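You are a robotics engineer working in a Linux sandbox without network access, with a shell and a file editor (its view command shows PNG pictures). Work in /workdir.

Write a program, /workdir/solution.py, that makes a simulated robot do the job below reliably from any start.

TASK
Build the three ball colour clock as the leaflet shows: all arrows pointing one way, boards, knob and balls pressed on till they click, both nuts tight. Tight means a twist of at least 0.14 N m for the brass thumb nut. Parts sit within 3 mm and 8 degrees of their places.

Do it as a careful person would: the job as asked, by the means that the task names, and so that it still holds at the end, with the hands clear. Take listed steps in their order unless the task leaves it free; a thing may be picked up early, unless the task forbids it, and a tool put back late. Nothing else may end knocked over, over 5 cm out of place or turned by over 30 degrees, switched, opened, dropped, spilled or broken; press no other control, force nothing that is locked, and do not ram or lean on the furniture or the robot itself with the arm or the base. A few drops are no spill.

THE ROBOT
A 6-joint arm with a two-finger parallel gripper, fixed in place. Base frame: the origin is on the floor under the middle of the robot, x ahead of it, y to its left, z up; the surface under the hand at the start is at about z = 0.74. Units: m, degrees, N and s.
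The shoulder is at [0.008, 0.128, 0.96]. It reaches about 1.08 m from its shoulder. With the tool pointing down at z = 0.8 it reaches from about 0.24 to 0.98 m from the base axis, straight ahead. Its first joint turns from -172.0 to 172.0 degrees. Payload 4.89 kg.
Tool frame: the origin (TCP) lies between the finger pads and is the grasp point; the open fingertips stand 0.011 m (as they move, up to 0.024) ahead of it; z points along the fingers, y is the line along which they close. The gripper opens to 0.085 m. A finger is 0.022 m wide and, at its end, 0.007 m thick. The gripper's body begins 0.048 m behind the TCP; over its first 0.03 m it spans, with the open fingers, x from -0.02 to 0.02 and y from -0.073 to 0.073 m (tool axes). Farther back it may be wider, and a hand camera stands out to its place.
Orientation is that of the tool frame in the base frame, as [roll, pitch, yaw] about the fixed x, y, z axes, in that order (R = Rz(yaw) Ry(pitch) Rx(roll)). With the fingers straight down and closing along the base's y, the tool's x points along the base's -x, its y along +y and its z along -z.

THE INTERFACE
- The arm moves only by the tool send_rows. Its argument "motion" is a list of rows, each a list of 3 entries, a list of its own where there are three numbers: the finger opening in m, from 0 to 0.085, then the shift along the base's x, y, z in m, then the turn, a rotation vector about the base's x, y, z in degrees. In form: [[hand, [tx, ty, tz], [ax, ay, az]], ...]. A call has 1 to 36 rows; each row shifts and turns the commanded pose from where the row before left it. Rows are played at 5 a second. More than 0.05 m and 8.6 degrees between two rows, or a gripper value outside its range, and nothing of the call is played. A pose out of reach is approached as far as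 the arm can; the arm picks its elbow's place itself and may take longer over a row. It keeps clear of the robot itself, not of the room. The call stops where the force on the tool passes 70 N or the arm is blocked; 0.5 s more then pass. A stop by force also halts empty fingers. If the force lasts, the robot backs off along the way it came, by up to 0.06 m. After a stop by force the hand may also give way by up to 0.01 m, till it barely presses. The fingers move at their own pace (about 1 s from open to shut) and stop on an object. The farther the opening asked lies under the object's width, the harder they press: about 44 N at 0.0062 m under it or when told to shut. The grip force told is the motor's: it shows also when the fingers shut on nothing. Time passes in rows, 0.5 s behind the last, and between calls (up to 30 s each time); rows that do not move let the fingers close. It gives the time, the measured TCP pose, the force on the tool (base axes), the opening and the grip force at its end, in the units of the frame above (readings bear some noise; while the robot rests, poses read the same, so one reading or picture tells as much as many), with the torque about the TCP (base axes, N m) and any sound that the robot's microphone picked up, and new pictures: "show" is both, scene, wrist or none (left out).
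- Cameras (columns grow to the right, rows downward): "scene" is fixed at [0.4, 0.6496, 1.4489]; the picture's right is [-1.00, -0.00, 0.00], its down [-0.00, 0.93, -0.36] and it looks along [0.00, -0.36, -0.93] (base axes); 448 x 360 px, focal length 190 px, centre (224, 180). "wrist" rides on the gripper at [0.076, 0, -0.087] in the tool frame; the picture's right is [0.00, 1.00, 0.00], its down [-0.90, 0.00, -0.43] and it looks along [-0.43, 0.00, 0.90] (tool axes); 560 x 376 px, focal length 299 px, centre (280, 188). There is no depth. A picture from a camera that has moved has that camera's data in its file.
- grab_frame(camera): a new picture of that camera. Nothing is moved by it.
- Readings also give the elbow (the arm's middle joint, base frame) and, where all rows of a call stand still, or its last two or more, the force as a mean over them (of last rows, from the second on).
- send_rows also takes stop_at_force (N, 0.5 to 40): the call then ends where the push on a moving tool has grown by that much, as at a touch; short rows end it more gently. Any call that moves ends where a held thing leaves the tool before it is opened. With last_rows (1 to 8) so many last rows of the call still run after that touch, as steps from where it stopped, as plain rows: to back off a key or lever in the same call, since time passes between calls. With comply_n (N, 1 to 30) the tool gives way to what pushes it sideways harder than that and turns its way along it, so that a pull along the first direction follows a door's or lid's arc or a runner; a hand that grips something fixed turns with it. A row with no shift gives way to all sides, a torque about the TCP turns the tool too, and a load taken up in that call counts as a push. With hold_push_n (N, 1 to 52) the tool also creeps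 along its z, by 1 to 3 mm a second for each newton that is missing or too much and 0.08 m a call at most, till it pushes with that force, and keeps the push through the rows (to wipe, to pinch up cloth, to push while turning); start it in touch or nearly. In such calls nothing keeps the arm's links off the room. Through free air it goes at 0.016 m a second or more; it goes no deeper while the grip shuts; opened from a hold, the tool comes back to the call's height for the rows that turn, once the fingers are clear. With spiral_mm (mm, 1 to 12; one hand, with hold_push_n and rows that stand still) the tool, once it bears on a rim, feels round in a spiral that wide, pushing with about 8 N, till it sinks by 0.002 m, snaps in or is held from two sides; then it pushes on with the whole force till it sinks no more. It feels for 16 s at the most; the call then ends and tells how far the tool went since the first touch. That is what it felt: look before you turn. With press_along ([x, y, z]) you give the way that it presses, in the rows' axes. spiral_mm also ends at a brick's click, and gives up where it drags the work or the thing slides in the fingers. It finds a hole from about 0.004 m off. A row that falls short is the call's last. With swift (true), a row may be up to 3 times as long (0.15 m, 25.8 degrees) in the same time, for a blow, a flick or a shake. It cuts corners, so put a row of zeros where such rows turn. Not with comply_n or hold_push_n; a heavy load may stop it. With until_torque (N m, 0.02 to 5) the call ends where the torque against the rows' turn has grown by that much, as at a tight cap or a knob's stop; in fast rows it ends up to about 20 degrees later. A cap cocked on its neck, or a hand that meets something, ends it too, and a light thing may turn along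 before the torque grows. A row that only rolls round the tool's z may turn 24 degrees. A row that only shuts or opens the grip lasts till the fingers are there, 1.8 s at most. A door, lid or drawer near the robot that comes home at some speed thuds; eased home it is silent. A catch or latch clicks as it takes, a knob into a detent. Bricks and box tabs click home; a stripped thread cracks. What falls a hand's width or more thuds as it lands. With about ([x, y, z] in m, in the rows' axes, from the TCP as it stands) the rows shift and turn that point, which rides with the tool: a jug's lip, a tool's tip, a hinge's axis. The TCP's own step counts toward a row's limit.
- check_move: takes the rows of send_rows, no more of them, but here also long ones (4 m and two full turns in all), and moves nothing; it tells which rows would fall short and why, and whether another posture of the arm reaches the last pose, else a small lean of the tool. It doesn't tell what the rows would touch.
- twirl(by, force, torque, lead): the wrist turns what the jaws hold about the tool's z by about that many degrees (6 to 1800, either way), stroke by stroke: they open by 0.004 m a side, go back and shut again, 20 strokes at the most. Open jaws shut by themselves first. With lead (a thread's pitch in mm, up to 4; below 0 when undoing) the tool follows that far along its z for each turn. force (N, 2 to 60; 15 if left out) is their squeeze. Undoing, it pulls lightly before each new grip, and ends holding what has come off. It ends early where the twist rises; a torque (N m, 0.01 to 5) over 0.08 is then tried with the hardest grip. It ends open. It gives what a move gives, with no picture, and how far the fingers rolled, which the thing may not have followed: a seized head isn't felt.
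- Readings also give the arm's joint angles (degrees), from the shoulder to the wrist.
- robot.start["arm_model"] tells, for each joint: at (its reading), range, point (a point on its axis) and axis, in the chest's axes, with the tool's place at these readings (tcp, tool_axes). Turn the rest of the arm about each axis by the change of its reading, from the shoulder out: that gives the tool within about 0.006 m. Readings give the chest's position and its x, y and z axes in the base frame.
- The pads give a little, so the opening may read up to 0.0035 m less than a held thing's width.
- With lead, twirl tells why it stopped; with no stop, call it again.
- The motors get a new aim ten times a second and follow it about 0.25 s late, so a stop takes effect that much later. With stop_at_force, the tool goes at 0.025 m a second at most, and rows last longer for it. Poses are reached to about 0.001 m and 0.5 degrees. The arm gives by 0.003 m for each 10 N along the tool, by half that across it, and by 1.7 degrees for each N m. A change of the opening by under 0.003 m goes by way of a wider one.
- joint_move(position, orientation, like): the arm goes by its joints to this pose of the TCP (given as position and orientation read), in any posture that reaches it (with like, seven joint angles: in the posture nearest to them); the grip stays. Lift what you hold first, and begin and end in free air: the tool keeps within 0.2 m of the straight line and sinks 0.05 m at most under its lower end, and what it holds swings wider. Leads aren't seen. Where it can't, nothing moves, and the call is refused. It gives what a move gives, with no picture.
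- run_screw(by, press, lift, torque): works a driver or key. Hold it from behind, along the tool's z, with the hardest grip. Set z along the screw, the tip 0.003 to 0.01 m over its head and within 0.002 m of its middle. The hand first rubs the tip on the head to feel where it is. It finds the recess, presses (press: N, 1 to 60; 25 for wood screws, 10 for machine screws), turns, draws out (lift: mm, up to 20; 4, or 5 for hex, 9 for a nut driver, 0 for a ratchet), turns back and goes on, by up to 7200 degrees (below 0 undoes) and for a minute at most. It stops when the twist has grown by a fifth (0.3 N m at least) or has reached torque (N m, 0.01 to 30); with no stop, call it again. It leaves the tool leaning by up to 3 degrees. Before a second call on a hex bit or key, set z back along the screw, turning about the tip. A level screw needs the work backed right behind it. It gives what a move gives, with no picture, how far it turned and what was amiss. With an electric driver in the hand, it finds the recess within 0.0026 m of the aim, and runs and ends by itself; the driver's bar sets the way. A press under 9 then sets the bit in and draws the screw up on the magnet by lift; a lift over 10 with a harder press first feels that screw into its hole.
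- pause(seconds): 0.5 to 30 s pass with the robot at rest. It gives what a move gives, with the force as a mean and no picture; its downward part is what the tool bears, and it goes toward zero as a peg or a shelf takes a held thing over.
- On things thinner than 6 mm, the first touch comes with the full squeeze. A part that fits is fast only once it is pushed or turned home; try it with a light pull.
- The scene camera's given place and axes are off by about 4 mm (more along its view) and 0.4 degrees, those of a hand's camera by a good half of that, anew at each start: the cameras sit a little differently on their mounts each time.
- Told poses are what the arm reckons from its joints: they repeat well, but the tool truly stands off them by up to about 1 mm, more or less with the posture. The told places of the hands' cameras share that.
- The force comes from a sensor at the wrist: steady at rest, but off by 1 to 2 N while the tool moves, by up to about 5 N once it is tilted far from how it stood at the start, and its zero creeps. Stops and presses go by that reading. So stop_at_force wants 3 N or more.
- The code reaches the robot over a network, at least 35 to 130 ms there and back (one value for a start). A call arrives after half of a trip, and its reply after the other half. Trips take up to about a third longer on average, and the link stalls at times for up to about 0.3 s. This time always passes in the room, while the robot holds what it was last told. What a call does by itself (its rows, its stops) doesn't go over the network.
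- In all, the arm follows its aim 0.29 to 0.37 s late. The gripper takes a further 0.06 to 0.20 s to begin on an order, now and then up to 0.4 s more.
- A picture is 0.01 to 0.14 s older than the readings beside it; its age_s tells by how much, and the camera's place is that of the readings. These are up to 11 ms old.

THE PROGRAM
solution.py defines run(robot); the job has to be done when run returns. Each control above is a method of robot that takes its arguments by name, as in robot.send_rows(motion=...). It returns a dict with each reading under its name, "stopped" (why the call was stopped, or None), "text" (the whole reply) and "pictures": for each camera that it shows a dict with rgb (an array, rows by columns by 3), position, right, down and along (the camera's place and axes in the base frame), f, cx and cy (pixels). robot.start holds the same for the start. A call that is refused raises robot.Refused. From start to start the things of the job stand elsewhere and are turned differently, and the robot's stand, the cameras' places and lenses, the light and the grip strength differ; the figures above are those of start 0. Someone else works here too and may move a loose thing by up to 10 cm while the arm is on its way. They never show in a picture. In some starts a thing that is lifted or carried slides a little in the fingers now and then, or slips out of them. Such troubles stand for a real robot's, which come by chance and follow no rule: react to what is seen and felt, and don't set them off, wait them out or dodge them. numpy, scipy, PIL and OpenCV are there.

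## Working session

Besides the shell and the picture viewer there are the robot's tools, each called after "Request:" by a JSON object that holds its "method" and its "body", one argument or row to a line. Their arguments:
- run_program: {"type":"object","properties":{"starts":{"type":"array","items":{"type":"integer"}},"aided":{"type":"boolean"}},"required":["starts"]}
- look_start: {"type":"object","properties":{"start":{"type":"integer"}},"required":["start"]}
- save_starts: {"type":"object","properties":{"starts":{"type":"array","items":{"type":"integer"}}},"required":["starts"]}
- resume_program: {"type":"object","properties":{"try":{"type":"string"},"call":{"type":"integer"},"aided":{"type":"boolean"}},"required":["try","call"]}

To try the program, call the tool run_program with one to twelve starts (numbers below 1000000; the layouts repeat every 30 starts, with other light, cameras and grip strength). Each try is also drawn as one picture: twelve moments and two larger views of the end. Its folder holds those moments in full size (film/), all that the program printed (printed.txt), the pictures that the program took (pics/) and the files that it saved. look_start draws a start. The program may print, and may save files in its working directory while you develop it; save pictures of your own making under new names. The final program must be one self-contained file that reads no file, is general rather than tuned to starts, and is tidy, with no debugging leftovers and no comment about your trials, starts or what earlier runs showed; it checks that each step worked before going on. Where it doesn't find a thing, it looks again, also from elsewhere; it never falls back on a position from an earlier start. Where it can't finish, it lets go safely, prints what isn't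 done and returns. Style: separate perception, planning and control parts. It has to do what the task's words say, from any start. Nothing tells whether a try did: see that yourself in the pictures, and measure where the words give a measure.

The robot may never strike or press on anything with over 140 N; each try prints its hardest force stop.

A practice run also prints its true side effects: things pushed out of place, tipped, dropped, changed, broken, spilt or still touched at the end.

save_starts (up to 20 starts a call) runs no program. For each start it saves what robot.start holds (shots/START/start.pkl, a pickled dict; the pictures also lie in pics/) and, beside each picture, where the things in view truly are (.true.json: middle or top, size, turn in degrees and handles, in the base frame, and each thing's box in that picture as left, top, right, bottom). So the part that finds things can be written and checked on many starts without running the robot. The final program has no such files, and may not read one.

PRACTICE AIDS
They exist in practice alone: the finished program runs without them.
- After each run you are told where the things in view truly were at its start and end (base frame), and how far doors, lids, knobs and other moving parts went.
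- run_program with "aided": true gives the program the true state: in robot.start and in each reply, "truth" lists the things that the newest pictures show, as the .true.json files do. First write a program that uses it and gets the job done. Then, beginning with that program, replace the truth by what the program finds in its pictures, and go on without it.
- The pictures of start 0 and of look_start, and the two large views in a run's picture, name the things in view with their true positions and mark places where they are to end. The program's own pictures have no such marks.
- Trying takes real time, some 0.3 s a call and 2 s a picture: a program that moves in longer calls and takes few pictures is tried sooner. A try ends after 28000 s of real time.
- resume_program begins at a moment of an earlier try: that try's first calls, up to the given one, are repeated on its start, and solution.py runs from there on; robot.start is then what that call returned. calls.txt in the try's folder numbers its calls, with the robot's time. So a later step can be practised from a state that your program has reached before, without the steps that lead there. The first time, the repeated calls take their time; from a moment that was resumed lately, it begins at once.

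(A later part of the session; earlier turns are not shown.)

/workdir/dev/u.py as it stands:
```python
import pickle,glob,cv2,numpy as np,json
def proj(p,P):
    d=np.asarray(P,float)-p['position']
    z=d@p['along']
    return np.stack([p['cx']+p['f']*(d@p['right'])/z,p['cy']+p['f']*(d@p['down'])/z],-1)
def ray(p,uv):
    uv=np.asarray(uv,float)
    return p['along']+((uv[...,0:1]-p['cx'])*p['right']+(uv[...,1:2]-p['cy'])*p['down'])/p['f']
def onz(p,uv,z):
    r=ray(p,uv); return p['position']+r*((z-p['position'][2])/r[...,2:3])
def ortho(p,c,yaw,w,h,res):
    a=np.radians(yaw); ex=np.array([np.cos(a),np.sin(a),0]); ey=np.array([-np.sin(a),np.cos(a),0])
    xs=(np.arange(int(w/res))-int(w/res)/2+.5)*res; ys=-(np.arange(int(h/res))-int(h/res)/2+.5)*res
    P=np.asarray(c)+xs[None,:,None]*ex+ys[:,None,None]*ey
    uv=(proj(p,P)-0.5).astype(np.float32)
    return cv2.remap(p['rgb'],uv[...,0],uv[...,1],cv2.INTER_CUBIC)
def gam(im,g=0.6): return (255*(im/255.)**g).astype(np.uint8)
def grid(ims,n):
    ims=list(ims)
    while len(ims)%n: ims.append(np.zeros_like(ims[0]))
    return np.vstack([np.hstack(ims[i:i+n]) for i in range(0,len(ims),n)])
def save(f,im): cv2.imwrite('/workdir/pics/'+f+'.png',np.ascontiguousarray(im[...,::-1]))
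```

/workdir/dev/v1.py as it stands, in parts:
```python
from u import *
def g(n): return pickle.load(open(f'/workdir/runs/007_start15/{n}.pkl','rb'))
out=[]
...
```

View /workdir/pics/a.png

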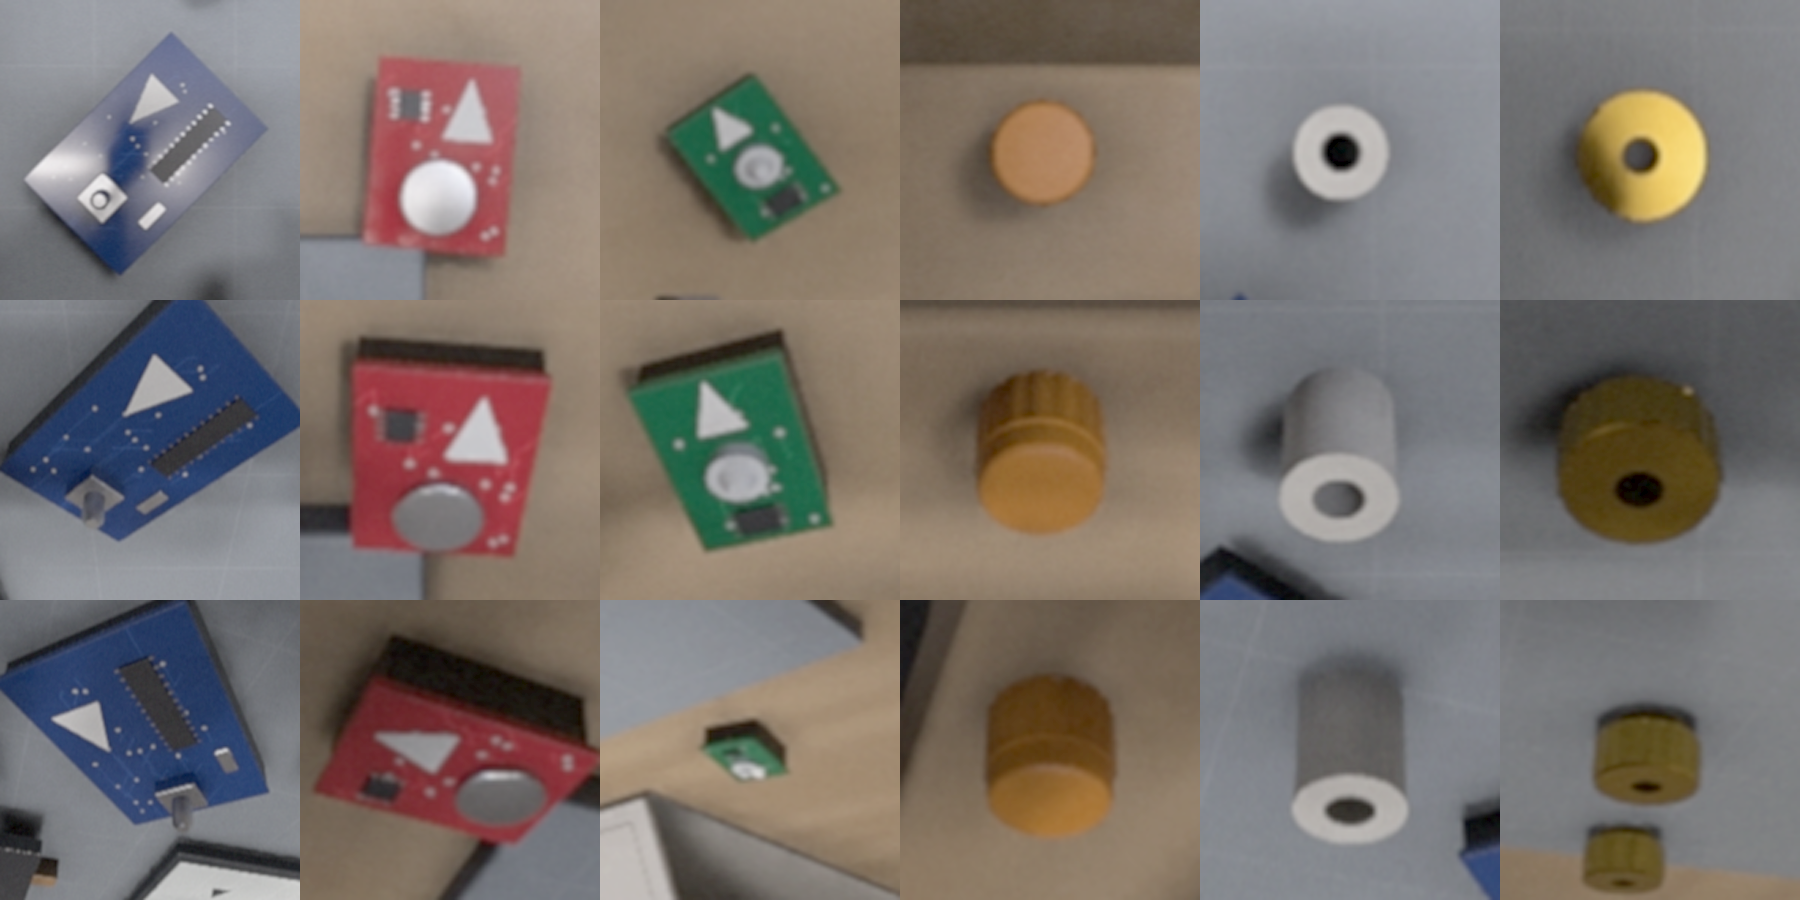

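View /workdir/pics/b.png

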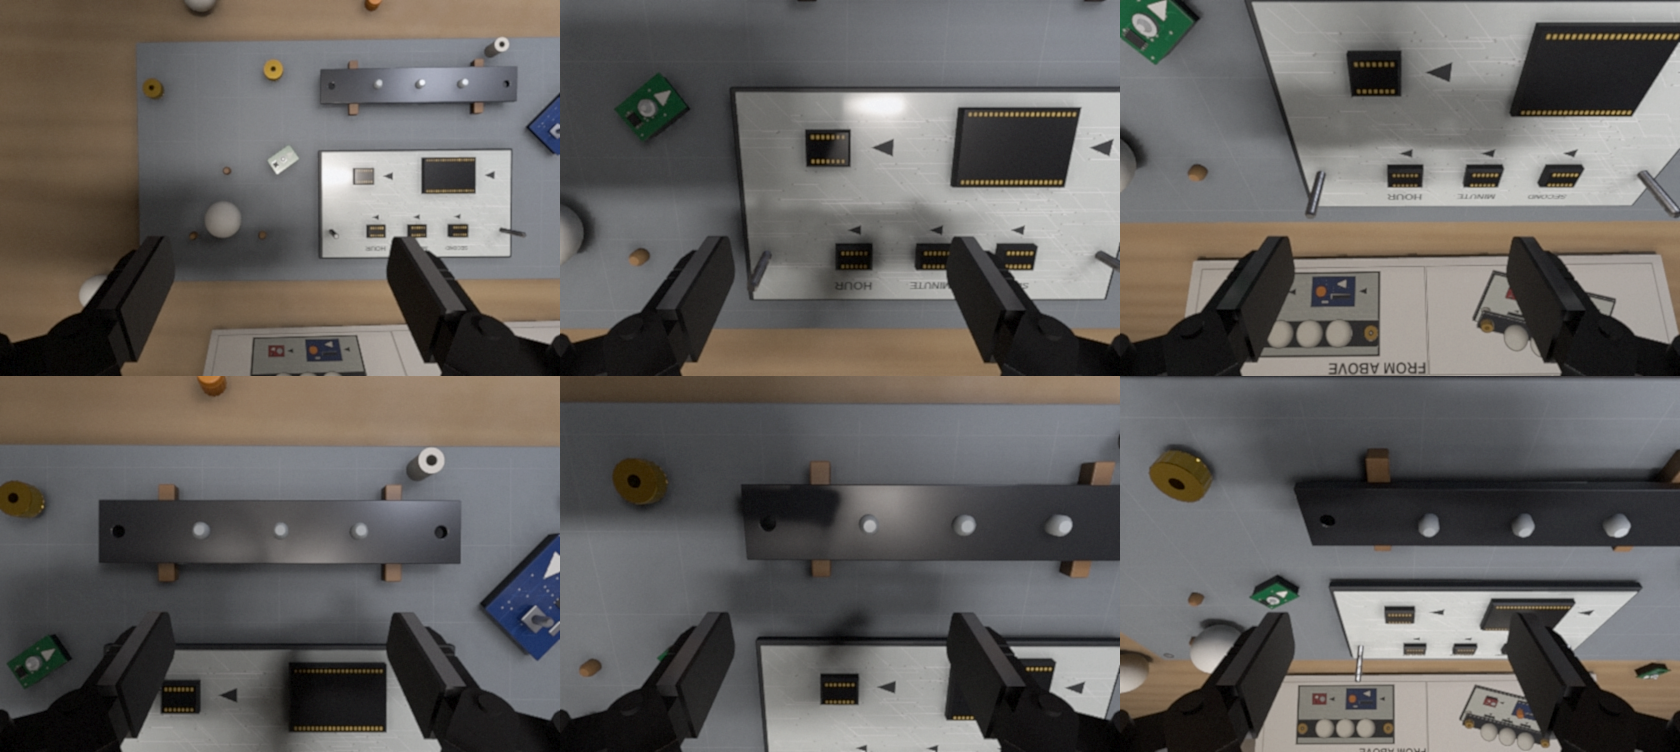

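```bash
cd /workdir
cat > dev/v2.py <<'E'
from u import *
def g(n): return pickle.load(open(f'/workdir/runs/007_start15/{n}.pkl','rb'))
def ticks(im,res,step=0.01):
    im=im.copy(); h,w=im.shape[:2]
    for k in range(-20,21):
        x=int(round(w/2+k*step/res)); y=int(round(h/2-k*step/res))
        if 0<=x<w: cv2.line(im,(x,0),(x,8),(255,255,0),1); cv2.putText(im,str(int(round(k*step*1000))),(x-10,20),0,0.35,(255,255,0),1)
        if 0<=y<h: cv2.line(im,(0,y),(8,y),(255,255,0),1); cv2.putText(im,str(int(round(k*step*1000))),(10,y+4),0,0.35,(255,255,0),1)
    return im
if __name__=='__main__':
    res=0.0003
    ims=[ticks(ortho(g(n)[0],[0.455,0.679,0.754],-45,0.26,0.15,res),res) for n in('base0','base100','base111','base3')]
    save('a',grid(ims,2))
E
cd dev; python3 v2.py
```

```text
(no output)
```

View /workdir/pics/a.png

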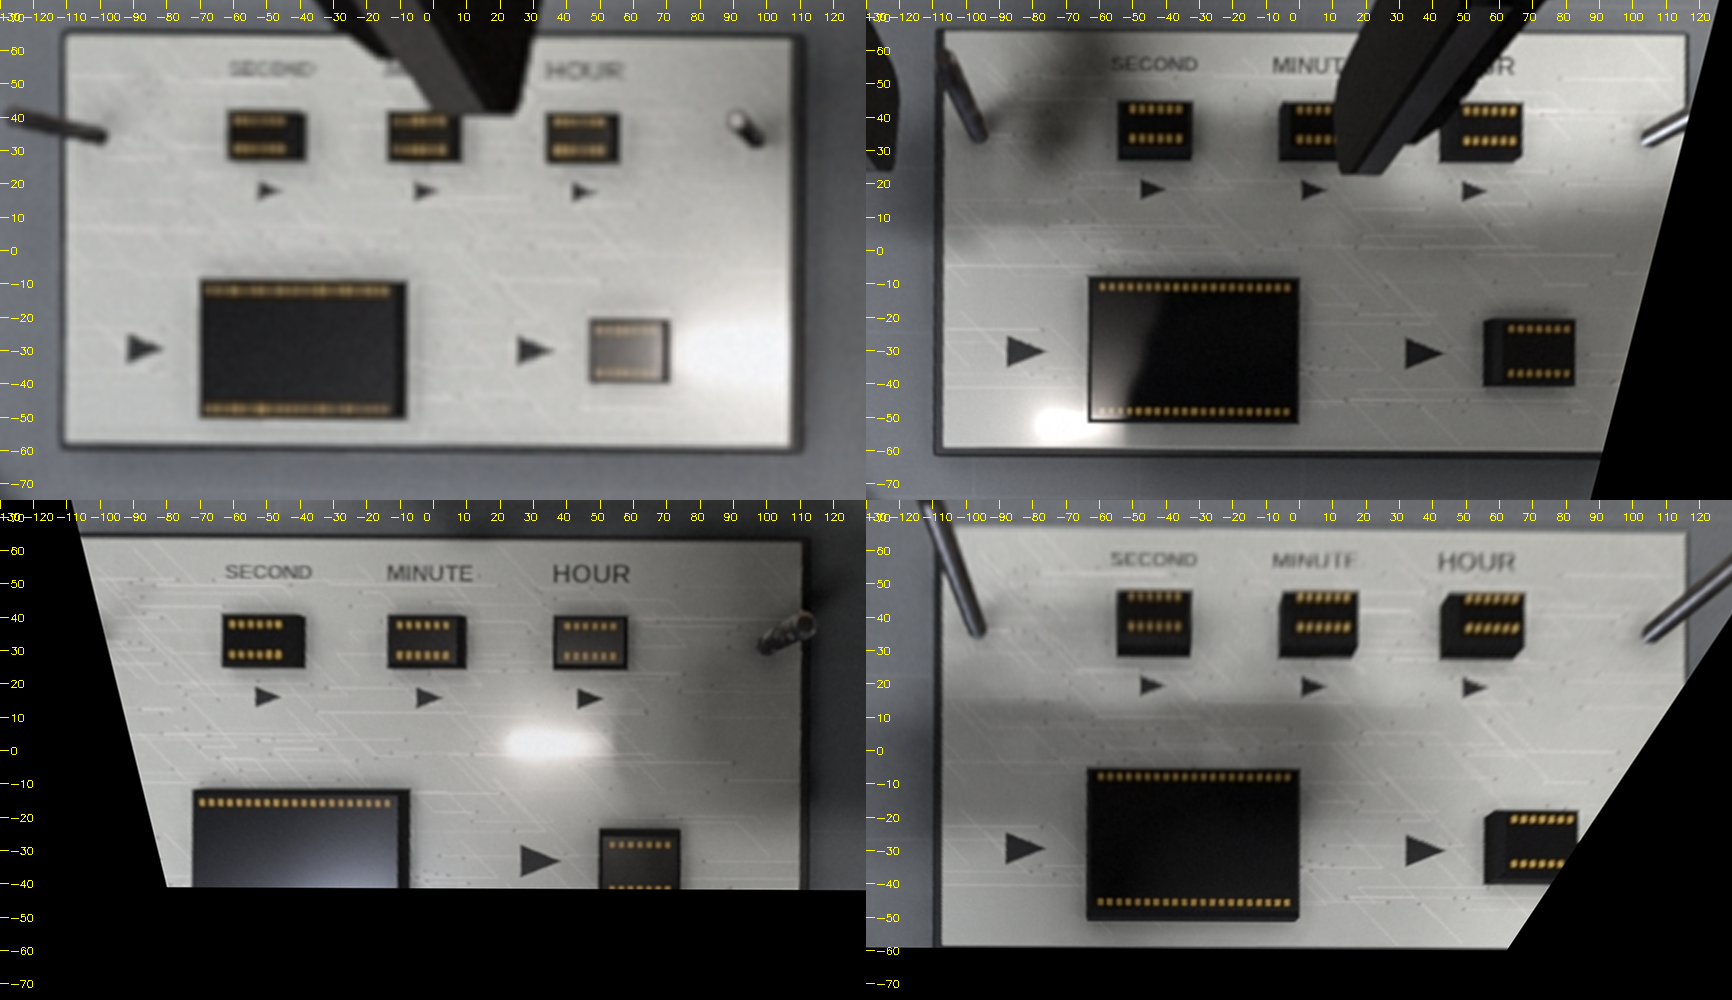

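```bash
cd /workdir; cat > dev/v3.py <<'E'
from v2 import *
ims=[]
res=0.00014
for n,z in(('blue',0.7575),('red',0.7495),('green',0.7495)):
  for k in (0,1):
    p,t,_,_=g(n+str(k))
    c=min([x for x in t if x['name'].startswith(n)],key=lambda x:np.linalg.norm(proj(p,x['centre'])-[280,170]))
    r=res if n=='blue' else res/2
    ims.append(ticks(gam(ortho(p,c['centre'][:2]+[z],c['yaw'],r*600.01,r*420.01,r),0.7),r,0.005))
save('a',grid([ims[i] for i in(0,2,4,1,3,5)],3))
E
cd dev; python3 v3.py
```

```text
(no output)
```

View /workdir/pics/a.png

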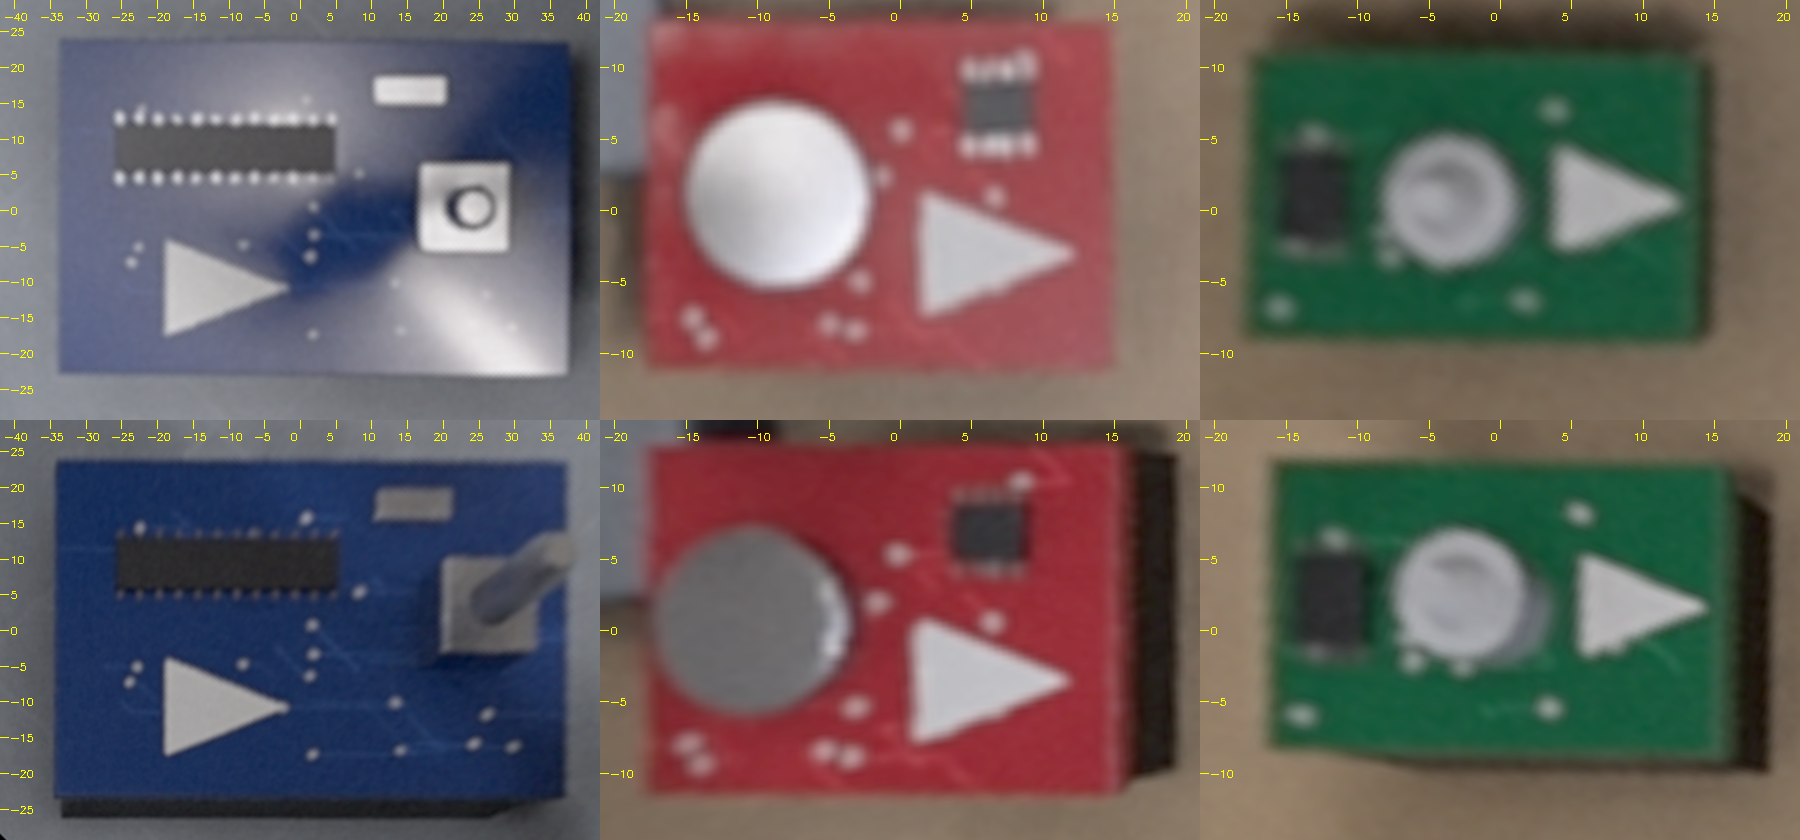

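```bash
mkdir -p /workdir/src; cd /workdir; cat > src/a_head.py <<'E'
"""Builds the three ball colour clock with a one-armed robot.

The file has five parts: the kit's drawing, perception, planning, control and the job itself.
Lengths are in metres and angles in degrees, except in the drawings, which are in millimetres.
"""
import itertools

import cv2
import numpy as np
from scipy import ndimage
from scipy.spatial.transform import Rotation

MM = 0.001
X, Y, Z = np.eye(3)


# ======================================================================== geometry

def unit(v):
    v = np.asarray(v, float)
    return v / np.maximum(np.linalg.norm(v, axis=-1, keepdims=True), 1e-12)


def turn(vector):
    """The rotation matrix of a rotation vector in degrees."""
    return Rotation.from_rotvec(np.asarray(vector, float), degrees=True).as_matrix()


def turn_vector(R):
    return Rotation.from_matrix(R).as_rotvec(degrees=True)


def turn_between(a, b):
    """The shortest rotation that takes direction a to direction b."""
    axis = np.cross(a, b)
    if np.linalg.norm(axis) < 1e-9:
        axis = np.cross(a, X if abs(a[0]) < 0.9 else Y)
    return turn(unit(axis) * angle(a, b))


def angle(a, b):
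    return float(np.degrees(np.arccos(np.clip(unit(a) @ unit(b), -1, 1))))


def heading(v):
    return float(np.degrees(np.arctan2(v[1], v[0])))


def level(yaw):
    """The level unit vector with this heading."""
    return np.array([np.cos(np.radians(yaw)), np.sin(np.radians(yaw)), 0.0])


def wrap(a):
    return (a + 180.0) % 360.0 - 180.0


def gap(a, b):
    """The distance between two points, seen from above."""
    return float(np.hypot(a[0] - b[0], a[1] - b[1]))


class Pose:
    """A rigid placement: the columns of R are the axes, p is the origin."""

    def __init__(self, R=None, p=(0, 0, 0)):
        self.R = np.eye(3) if R is None else np.array(R, float)
        self.p = np.array(p, float)

    def __matmul__(self, other):
        return Pose(self.R @ other.R, self.R @ other.p + self.p)

    def __call__(self, points):
        return np.asarray(points, float) @ self.R.T + self.p

    def local(self, points):
        return (np.asarray(points, float) - self.p) @ self.R

    def inverse(self):
        return Pose(self.R.T, -self.R.T @ self.p)

    def shifted(self, d):
        return Pose(self.R, self.p + d)

    def turned(self, R, about=None):
        about = self.p if about is None else about
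        return Pose(R @ self.R, about + R @ (self.p - about))

    def toward(self, other, share):
        return Pose(turn(share * turn_vector(other.R @ self.R.T)) @ self.R, self.p + share * (other.p - self.p))

    def apart(self, other):
        """The distance and the angle between two poses."""
        return np.linalg.norm(other.p - self.p), np.linalg.norm(turn_vector(other.R @ self.R.T))

    @property
    def yaw(self):
        return heading(self.R[:, 0])

    @property
    def tilt(self):
        return angle(self.R[:, 2], Z)


def flat_pose(p, yaw=0.0):
    return Pose(turn(Z * yaw), p)


E
cat > src/b_shapes.py <<'E'
# ======================================================================== the kit's drawing

def stroke(a, b, spacing):
    """Points and tangents along a straight edge, short of its corners."""
    a, b = np.asarray(a, float), np.asarray(b, float)
    n = max(1, int(np.linalg.norm(b - a) / spacing - 0.37))
    share = (np.arange(n) + 1.0) / (n + 1)
    return a + share[:, None] * (b - a), np.tile(unit(b - a), (n, 1))


def ring(centre, radius, spacing, u=X, v=Y):
    n = max(12, int(6.3 * radius / spacing))
    a = (np.arange(n)[:, None] + 0.5) * 2 * np.pi / n
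    return centre + radius * (np.cos(a) * u + np.sin(a) * v), np.cos(a) * v - np.sin(a) * u


class Block:
    """A box. Like all solids it gives the edges seen from an eye, and where rays from the eye hit it."""

    def __init__(self, x, y, length, width, z0, z1, top=(0, 0, 0), side=None):
        self.lo = np.array([x - length / 2, y - width / 2, z0]) * MM
        self.hi = np.array([x + length / 2, y + width / 2, z1]) * MM
        self.top = np.array(top, float)
        self.side = 0.6 * self.top if side is None else np.array(side, float)
        self.cache = {}

    def edges(self, eye, spacing):
        if spacing not in self.cache:
            corners = np.array(list(itertools.product(*zip(self.lo, self.hi))))
            self.cache[spacing] = [stroke(corners[i], corners[i | bit], spacing)
                                   for i in range(8) for bit in (1, 2, 4) if not i & bit]
        return self.cache[spacing]

    def hit(self, eye, rays):
        inverse = 1.0 / np.where(np.abs(rays) < 1e-12, 1e-12, rays)
        a, b = (self.lo - eye) * inverse, (self.hi - eye) * inverse
        near, far = np.minimum(a, b), np.maximum(a, b).min(1)
        t = near.max(1)
        on_top = (near[:, 2] == t) & (eye[2] > self.hi[2])
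        return np.where((t < far) & (t > 0), t, np.inf), np.where(on_top[:, None], self.top, self.side)


class Drum:
    """An upright cylinder."""

    def __init__(self, x, y, diameter, z0, z1, top, side=None):
        self.centre, self.radius = np.array([x, y, 0.0]) * MM, diameter / 2 * MM
        self.z0, self.z1 = z0 * MM, z1 * MM
        self.top = np.array(top, float)
        self.side = 0.6 * self.top if side is None else np.array(side, float)

    def edges(self, eye, spacing):
        found = [ring(self.centre + z * Z, self.radius, spacing) for z in (self.z0, self.z1)]
        toward = (eye - self.centre) * [1, 1, 0]
        cos = min(1.0, self.radius / max(np.linalg.norm(toward), 1e-9))
        for sign in (-1, 1):
            out = cos * unit(toward) + sign * np.sqrt(1 - cos * cos) * np.cross(Z, unit(toward))
            foot = self.centre + self.radius * out
            found.append(stroke(foot + self.z0 * Z, foot + self.z1 * Z, spacing))
        return found

    def hit(self, eye, rays):
        o, d = (eye - self.centre)[:2], rays[:, :2]
        a, b = np.maximum((d * d).sum(1), 1e-12), d @ o
        square = b * b - a * (o @ o - self.radius ** 2)
        root = np.sqrt(np.maximum(square, 0))
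        dz = np.where(np.abs(rays[:, 2]) < 1e-12, 1e-12, rays[:, 2])
        t0, t1 = (self.z0 - eye[2]) / dz, (self.z1 - eye[2]) / dz
        wall, cap = (-b - root) / a, np.minimum(t0, t1)
        t = np.maximum(wall, cap)
        met = (square > 0) & (t > 0) & (t < np.minimum((-b + root) / a, np.maximum(t0, t1)))
        return np.where(met, t, np.inf), np.where((cap > wall)[:, None], self.top, self.side)


class Globe:
    """A sphere about the origin."""

    def __init__(self, diameter, colour):
        self.radius, self.colour = diameter / 2 * MM, np.array(colour, float)

    def edges(self, eye, spacing):
        toward, sin = unit(eye), min(0.99, self.radius / np.linalg.norm(eye))
        u = unit(np.cross(toward, [0.31, 0.83, 0.07]))
        return [ring(toward * self.radius * sin, self.radius * np.sqrt(1 - sin * sin), spacing, u, np.cross(toward, u))]

    def hit(self, eye, rays):
        b = rays @ eye
        square = b * b - eye @ eye + self.radius ** 2
        t = -b - np.sqrt(np.maximum(square, 0))
        return np.where((square > 0) & (t > 0), t, np.inf), np.tile(self.colour, (len(rays), 1))


class Mark:
    """A convex patch on a face at height z: a polygon (corners anticlockwise) or a disc (x, y, diameter)."""

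    def __init__(self, z, colour, corners=None, disc=None):
        self.z, self.colour = z * MM, np.array(colour, float)
        self.corners = None if corners is None else np.array([[x, y, z] for x, y in corners]) * MM
        self.disc = None if disc is None else (np.array([disc[0], disc[1], z]) * MM, disc[2] / 2 * MM)

    def edges(self, eye, spacing):
        if self.disc:
            return [ring(*self.disc, spacing)]
        return [stroke(a, b, spacing) for a, b in zip(self.corners, np.roll(self.corners, -1, 0))]

    def covers(self, points):
        inside = np.abs(points[:, 2] - self.z) < 1e-6
        if self.disc:
            return inside & (np.linalg.norm(points - self.disc[0], axis=1) < self.disc[1])
        for a, b in zip(self.corners, np.roll(self.corners, -1, 0)):
            inside &= (b[0] - a[0]) * (points[:, 1] - a[1]) > (b[1] - a[1]) * (points[:, 0] - a[0])
        return inside


def arrow(x0, x1, y, width, z, colour):
    return Mark(z, colour, [(x0, y + width / 2), (x0, y - width / 2), (x1, y)])


def patch(x, y, length, width, z, colour):
    return Mark(z, colour, [(x + i * length / 2, y + j * width / 2) for i, j in ((-1, -1), (1, -1), (1, 1), (-1, 1))])


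class Shape:
    """A thing made of solids, with marks on its faces."""

    def __init__(self, solids, marks=(), spacing=1.5):
        self.solids, self.marks, self.spacing = list(solids), list(marks), spacing * MM

    def edges(self, eye):
        found = [e for piece in self.solids + self.marks for e in piece.edges(eye, self.spacing)]
        return np.vstack([e[0] for e in found]), np.vstack([e[1] for e in found])

    def cast(self, eye, rays):
        """How far each unit ray goes before it hits (inf if it misses), and the colour that it meets."""
        depth, colour = np.full(len(rays), np.inf), np.zeros((len(rays), 3))
        for solid in self.solids:
            t, c = solid.hit(eye, rays)
            nearer = t < depth
            depth[nearer], colour[nearer] = t[nearer], c[nearer]
        points = eye + rays * np.minimum(depth, 9.0)[:, None]
        for mark in self.marks:
            colour[mark.covers(points)] = mark.colour
        return depth, colour


E
cat > src/d_view.py <<'E'
# ======================================================================== perception: pictures and edges

class View:
    """A picture with its camera. The camera's axes are right, down and along."""

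    def __init__(self, picture, tool=None, opening=None, mount=None):
        self.rgb = np.asarray(picture["rgb"])
        axes = np.column_stack([picture["right"], picture["down"], picture["along"]])
        self.told = Pose(Rotation.from_matrix(axes).as_matrix(), picture["position"])
        self.f, self.centre = float(picture["f"]), np.array([picture["cx"], picture["cy"]]) - 0.5
        self.size = np.array(self.rgb.shape[1::-1])
        self.tool, self.opening = tool, opening
        self.smooth = cv2.GaussianBlur(self.rgb.astype(np.float32), (0, 0), 0.6)
        self.mount(mount or Pose())
        self.fingers = self._finger_depth()

    def mount(self, correction):
        """Sets how the camera really sits, against its told place."""
        self.camera = self.told @ correction
        self.eye = self.camera.p

    def pixel(self, points):
        q = self.camera.local(points)
        return self.centre + self.f * q[..., :2] / np.maximum(q[..., 2:], 1e-4)

    def ray(self, uv):
        xy = (np.asarray(uv, float) - self.centre) / self.f
        return unit(np.concatenate([xy, np.ones_like(xy[..., :1])], -1) @ self.camera.R.T)

    def at_height(self, uv, z):
        rays = self.ray(uv)
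        return self.eye + rays * (z - self.eye[2]) / np.minimum(rays[..., 2:], -1e-3)

    def sample(self, uv, image=None):
        uv = np.asarray(uv, np.float32)
        grid = uv.reshape(-1, uv.shape[-2], 2)
        found = cv2.remap(self.smooth if image is None else image, grid, None, cv2.INTER_LINEAR,
                          borderMode=cv2.BORDER_REPLICATE)
        return found.reshape(uv.shape[:-1] + found.shape[2:])

    def shows(self, points, border=3):
        """Whether these points are inside the picture and not behind the fingers."""
        uv = self.pixel(points)
        inside = ((uv > border) & (uv < self.size - 1 - border)).all(-1)
        i = np.clip(uv / 4, 0, np.array(self.fingers.shape[::-1]) - 1).astype(int)
        return inside & (self.fingers[i[..., 1], i[..., 0]] > np.linalg.norm(points - self.eye, axis=-1) + 2 * MM)

    def _finger_depth(self):
        """A coarse depth picture of the robot's own fingers."""
        u, v = np.meshgrid(np.arange(1.5, self.size[0], 4), np.arange(1.5, self.size[1], 4))
        if self.tool is None:
            return np.full(u.shape, np.inf)
        rays = self.ray(np.stack([u, v], -1).reshape(-1, 2)) @ self.tool.R
        depth, _ = finger_shape(self.opening).cast(self.tool.local(self.eye), rays)
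        return ndimage.minimum_filter(depth.reshape(u.shape), 3)


class Edges:
    """The edges of a shape at a pose that a view should show, and where the picture has them."""

    def __init__(self, view, shape, pose, others=()):
        self.view = view
        eye = pose.local(view.eye)
        points, tangents = shape.edges(eye)
        world = pose(points)
        reach = np.linalg.norm(points - eye, axis=1)
        keep = view.shows(world) & (shape.cast(eye, unit(points - eye))[0] > reach - 0.4 * MM)
        for other, place in others:
            keep &= other.cast(place.local(view.eye), unit(world - view.eye) @ place.R)[0] > reach - 1.5 * MM
        self.index = np.flatnonzero(keep)
        world, n = world[keep], len(self.index)
        uv = view.pixel(world)
        along = view.pixel(world + MM * tangents[keep] @ pose.R.T) - uv
        normal = unit(along)[:, ::-1] * [1, -1]
        depth, colour = shape.cast(eye, view.ray(np.vstack([uv + 0.8 * normal, uv - 0.8 * normal])) @ pose.R)
        free = np.isinf(depth).reshape(2, n)
        colour[np.isinf(depth)] = GROUND
        change = colour[:n] - colour[n:]
        outline = free.any(0)
        useful = ((np.linalg.norm(change, axis=1) > 35) | outline) & ~free.all(0)
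        useful &= np.linalg.norm(along, axis=1) > 0.25 * MM * view.f / reach[keep]
        self.index, self.points = self.index[useful], points[keep][useful]
        self.uv, self.normal, self.change = uv[useful], normal[useful], unit(change[useful])
        self.unsigned = (outline & (np.minimum(colour[:n].max(1), colour[n:].max(1)) > 60))[useful]

    def slopes(self, offsets, shift=0.0):
        """The picture's contrast across each edge, at these pixel offsets (evenly spaced by half a pixel)."""
        steps = np.concatenate([[offsets[0] - 1, offsets[0] - 0.5], offsets, [offsets[-1] + 0.5, offsets[-1] + 1]])
        line = (self.uv + shift)[:, None] + steps[None, :, None] * self.normal[:, None]
        beside = self.normal[:, None, ::-1] * [1, -1]
        profile = sum(self.view.sample(line + k * beside) for k in (-1, 0, 1)) / 3
        slope = profile[:, 4:] - profile[:, :-4]
        signed = np.einsum("nkc,nc->nk", slope, self.change)
        return np.where(self.unsigned[:, None], np.linalg.norm(slope, axis=2), signed)

    def search(self, reach):
        """Sets offset (pixels along the normal) and strength (0 to 1) of the likeliest edge within reach."""
        if not len(self.uv):
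            self.offset = self.strength = np.zeros(0)
            return self
        offsets = np.arange(-np.ceil(reach) - 0.5, np.ceil(reach) + 0.6, 0.5)
        s = self.slopes(offsets)
        mid = s[:, 1:-1]
        peak = (mid >= s[:, :-2]) & (mid > s[:, 2:]) & (mid > 0)
        merit = peak * np.sqrt(np.abs(mid)) * np.exp(-0.5 * (offsets[1:-1] / (0.8 * reach)) ** 2)
        rows, k = np.arange(len(s)), merit.argmax(1) + 1
        a, b, c = s[rows, k - 1], s[rows, k], s[rows, k + 1]
        self.offset = offsets[k] + 0.25 * np.clip((a - c) / np.minimum(a - 2 * b + c, -1e-6), -1, 1)
        self.strength = peak[rows, k - 1] * np.clip((b - 5) / 20, 0, 1)
        self.target = self.uv + self.offset[:, None] * self.normal
        return self

    def misfit(self, pose):
        """How far off each edge is at this pose, in pixels, and how that changes as its point moves."""
        view, world = self.view, pose(self.points)
        q = view.camera.local(world)
        error = ((view.pixel(world) - self.target) * self.normal).sum(1)
        lean = -(self.normal * q[:, :2]).sum(1, keepdims=True) / q[:, 2:]
        return error, (view.f / q[:, 2:] * np.hstack([self.normal, lean])) @ view.camera.R.T, world


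E
cat > src/c_kit.py <<'E'
GROUND = (125, 120, 115)
BLACK, DARK, WHITE, STEEL = (22, 22, 24), (45, 45, 45), (215, 215, 212), (150, 150, 150)


def fingertip(opening):
    """How far the fingertips stand ahead of the TCP."""
    swing = (opening / 2 + 0.0005 - 0.0055) / 0.0571
    return 0.0243 - 0.0571 * (1 - np.sqrt(1 - min(swing, 0.9) ** 2)) * 0.95


def finger_shape(opening):
    half, tip = opening / 2 / MM, fingertip(opening) / MM
    solids = [Block(0, 0, 44, 100, -120, -47)]
    for side in (-1, 1):
        solids += [Block(0, side * (half + 4), 22, 8, tip - 38, tip),
                   Block(0, side * (half + 10), 18, 12, tip - 38, tip - 14),
                   Block(0, side * (half + 19), 36, 30, -100, tip - 34)]
    return Shape(solids)


E
cat > dev/lib.py <<'E'
import glob,pickle,json,os,sys,time
for _f in sorted(glob.glob('/workdir/src/[a-y]_*.py')): exec(compile(open(_f).read(),_f,'exec'),globals())
from u import gam,grid,save
np.set_printoptions(precision=3,suppress=True,linewidth=170)
def tool_of(pos,ori): return Pose(Rotation.from_euler('xyz',ori,degrees=True).as_matrix(),pos)
def draw(view,edges,k=2,box=None,g=0.7):
    im=cv2.resize(gam(view.rgb,g),None,fx=k,fy=k,interpolation=cv2.INTER_CUBIC)
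    for e in edges:
        st=getattr(e,'strength',np.ones(len(e.uv))); off=getattr(e,'offset',np.zeros(len(e.uv)))
        for (u,v),s,o in zip(e.uv,st,off):
            c=(0,255,0) if s>0.3 and abs(o)<0.8 else (255,0,255)
            cv2.circle(im,(int(round(((u+.5)*k-.5)*16)),int(round(((v+.5)*k-.5)*16))),12,c,-1,cv2.LINE_AA,4)
    if box is not None:
        (u,v),r=box; im=cv2.getRectSubPix(im,(int(2*r*k),int(2*r*k)),(float(u*k),float(v*k)))
    return im
E
cat > dev/meas.py <<'E'
from lib import *
from scipy.optimize import least_squares
def g(n,run='007_start15'):
    p,t,pos,ori=pickle.load(open(f'/workdir/runs/{run}/{n}.pkl','rb')); v=View(p,tool_of(pos,ori),0.085); v.truth=t; v.name=n; return v
def measure(views,build,par,fixed,pose,mount=None,free_mount=False,free_pose=(1,1,1,1,1,1),reaches=(8,5,3,2,1.5,1.5),per_view=0.0,free_f=False,quiet=False):
    par=dict(par); names=[k for k in par if k not in fixed]; mount=mount or Pose()
    dv=np.zeros((len(views),6)); f0=[v.f for v in views]; fs=0
    fp=np.array(free_pose,bool)
    for it,reach in enumerate(reaches):
        def setup(x):
            q=dict(par); act=names if it>=1 else []
            for k,d in zip(act,x): q[k]+=d
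            x=x[len(act):]
            d=np.zeros(6); d[fp]=x[:fp.sum()]; x=x[fp.sum():]
            P=Pose(turn(d[3:])@pose.R,pose.p+d[:3]*MM); m=mount; f=fs
            if free_mount: m=mount@Pose(turn(x[3:6]),x[:3]*MM); x=x[6:]
            if free_f: f=fs+x[0]; x=x[1:]
            D=dv+(x.reshape(-1,6) if per_view else 0)
            for v,dd,ff in zip(views,D,f0): v.mount(m@Pose(turn(dd[3:]),dd[:3]*MM)); v.f=ff+f
            return q,P,m,D,f
        n=(len(names) if it>=1 else 0)+fp.sum()+6*free_mount+free_f+(6*len(views) if per_view else 0)
        q,P,m,D,f=setup(np.zeros(n)); sh=build(**q)
        es=[Edges(v,sh,P).search(reach) for v in views]
        cnt=[len(sh.edges(P.local(v.eye))[0]) for v in views]
        def res(x):
            q,P,m,D,f=setup(x); sh=build(**q); out=[]
            for e,c in zip(es,cnt):
                if not len(e.uv): continue
                pts=sh.edges(P.local(e.view.eye))[0]
                if len(pts)==c: e.points=pts[e.index]
                out.append(e.misfit(P)[0]*np.sqrt(e.strength))
            if per_view: out.append((D/([1,1,1,.2,.2,.2])).ravel()/per_view*0.3)
            out.append(x*0.05)
            return np.concatenate(out)
        x=np.zeros(n)
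        for _ in range(4):
            r=res(x); J=np.array([(res(x+1e-4*np.eye(n)[i])-r)/1e-4 for i in range(n)]).T
            w=1/(1+(r/(0.25*reach))**2); nd=sum(len(e.uv) for e in es); w[nd:]=1
            dx=-np.linalg.solve(J.T@(J*w[:,None]),J.T@(w*r))
            if it>=1 and names:
                x=x+dx; break
            x=x+dx
        par,pose,mount,dv,fs=setup(x)
    sh=build(**par); es=[Edges(v,sh,pose).search(1.5) for v in views]
    if not quiet:
        print({k:round(float(v),2) for k,v in par.items() if k not in fixed})
        print('pose',pose.p*1000,pose.yaw,pose.tilt,'mount',mount.p*1000,turn_vector(mount.R),'df',fs)
        for e,d in zip(es,dv): ok=e.strength>0.3; print('  ',e.view.name,len(ok),ok.mean().round(2),np.median(np.abs(e.offset[ok])).round(3),d if per_view else '')
    return par,pose,mount,es
def base(h,inl,inw,hh,bx,by,bl,bw,rx,ry,rl,rw,gx,gy,gl,gw,pitch,sx,sy,sd,a0,a1,ay,aw,b0,b1,c0,c1,cy,cw):
    S=[Block(0,0,220,125,0,h,BLACK,BLACK),Block(bx,by,bl,bw,h,h+hh,BLACK,BLACK),Block(rx,ry,rl,rw,h,h+hh,BLACK,BLACK)]
    S+=[Block(gx+i*pitch,gy,gl,gw,h,h+hh,BLACK,BLACK) for i in(-1,0,1)]+[Drum(i*sx,sy,sd,h,43,(90,90,90),(90,90,90)) for i in(-1,1)]
    M=[patch(0,0,inl,inw,h,WHITE),arrow(a0,a1,ay,aw,h,DARK),arrow(b0,b1,ay,aw,h,DARK)]+[arrow(c0+i*pitch,c1+i*pitch,cy,cw,h,DARK) for i in(-1,0,1)]
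    return Shape(S,M,2.2)
BP=dict(h=8,inl=216,inw=121,hh=5,bx=-36,by=-31,bl=60,bw=40,rx=61,ry=-31,rl=21,rw=18,gx=0,gy=32,gl=20,gw=14,pitch=47.5,sx=98,sy=32,sd=4.5,a0=-88,a1=-77,ay=-31,aw=9,b0=29,b1=40,c0=-4,c1=4,cy=16,cw=6)
if __name__=='__main__':
    V=[g(n) for n in('base0','base100','base101','base110','base111','base2','base3','ov1','black0','black1','black2')]
    par,pose,mount,es=measure(V,base,BP,(),flat_pose([0.455,0.679,0.748],-45),free_mount=True,reaches=(10,8,6,5,4,3,3,2,2,1.5,1.5),per_view=0.3)
    pickle.dump((par,pose.R,pose.p,mount.R,mount.p),open('cal15.pkl','wb'))
    save('a',grid([draw(e.view,[e],1.6) for e in es[1:7:2]+es[6:7]],2))
E
cd dev; time python3 meas.py
```

```text
{'h': 8.72, 'inl': 214.21, 'inw': 120.53, 'hh': 4.44, 'bx': -35.38, 'by': -32.02, 'bl': 59.33, 'bw': 41.18, 'rx': 60.56, 'ry': -32.09, 'rl': 22.98, 'rw': 19.1, 'gx': 0.0, 'gy': 30.63, 'gl': 20.87, 'gw': 14.81, 'pitch': 46.45, 'sx': 96.94, 'sy': 30.47, 'sd': 5.56, 'a0': -88.73, 'a1': -77.12, 'ay': -32.02, 'aw': 8.93, 'b0': 26.49, 'b1': 37.96, 'c0': -3.83, 'c1': 4.56, 'cy': 14.98, 'cw': 5.22}
pose [458.875 676.746 749.342] -45.109931559130295 0.30913763227510993 mount [-2.425 -0.584  1.82 ] [-0.085 -0.032 -0.205] df 0
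   base0 884 0.99 0.295 [-1.042  0.16  -0.199  0.062  0.087 -0.006]
   base100 718 0.99 0.109 [ 0.554 -0.091  0.243 -0.18   0.017  0.018]
   base101 528 0.99 0.162 [ 0.788  0.686  0.135 -0.112 -0.02  -0.017]
   base110 728 0.99 0.211 [-0.486 -0.129  0.161 -0.148 -0.031 -0.018]
   base111 526 0.98 0.185 [-0.374  0.95   0.266  0.079 -0.021  0.017]
   base2 662 0.85 0.163 [-0.524  0.35  -0.171 -0.017  0.038  0.033]
   base3 662 0.85 0.141 [ 1.05   0.17   0.279 -0.061 -0.081 -0.003]
   ov1 831 0.99 0.256 [ 0.748 -0.097 -0.095  0.01   0.004 -0.036]
   black0 210 0.9 0.222 [ 0.059 -0.785 -0.09   0.16  -0.002  0.046]
   black1 259 0.99 0.288 [-0.141 -0.647 -0.011  0.115 -0.045 -0.049]
   black2 776 0.87 0.145 [-0.633 -0.566 -0.519  0.091  0.054  0.014]
real	0m24.364s
user	0m25.344s
sys	0m0.246s
```

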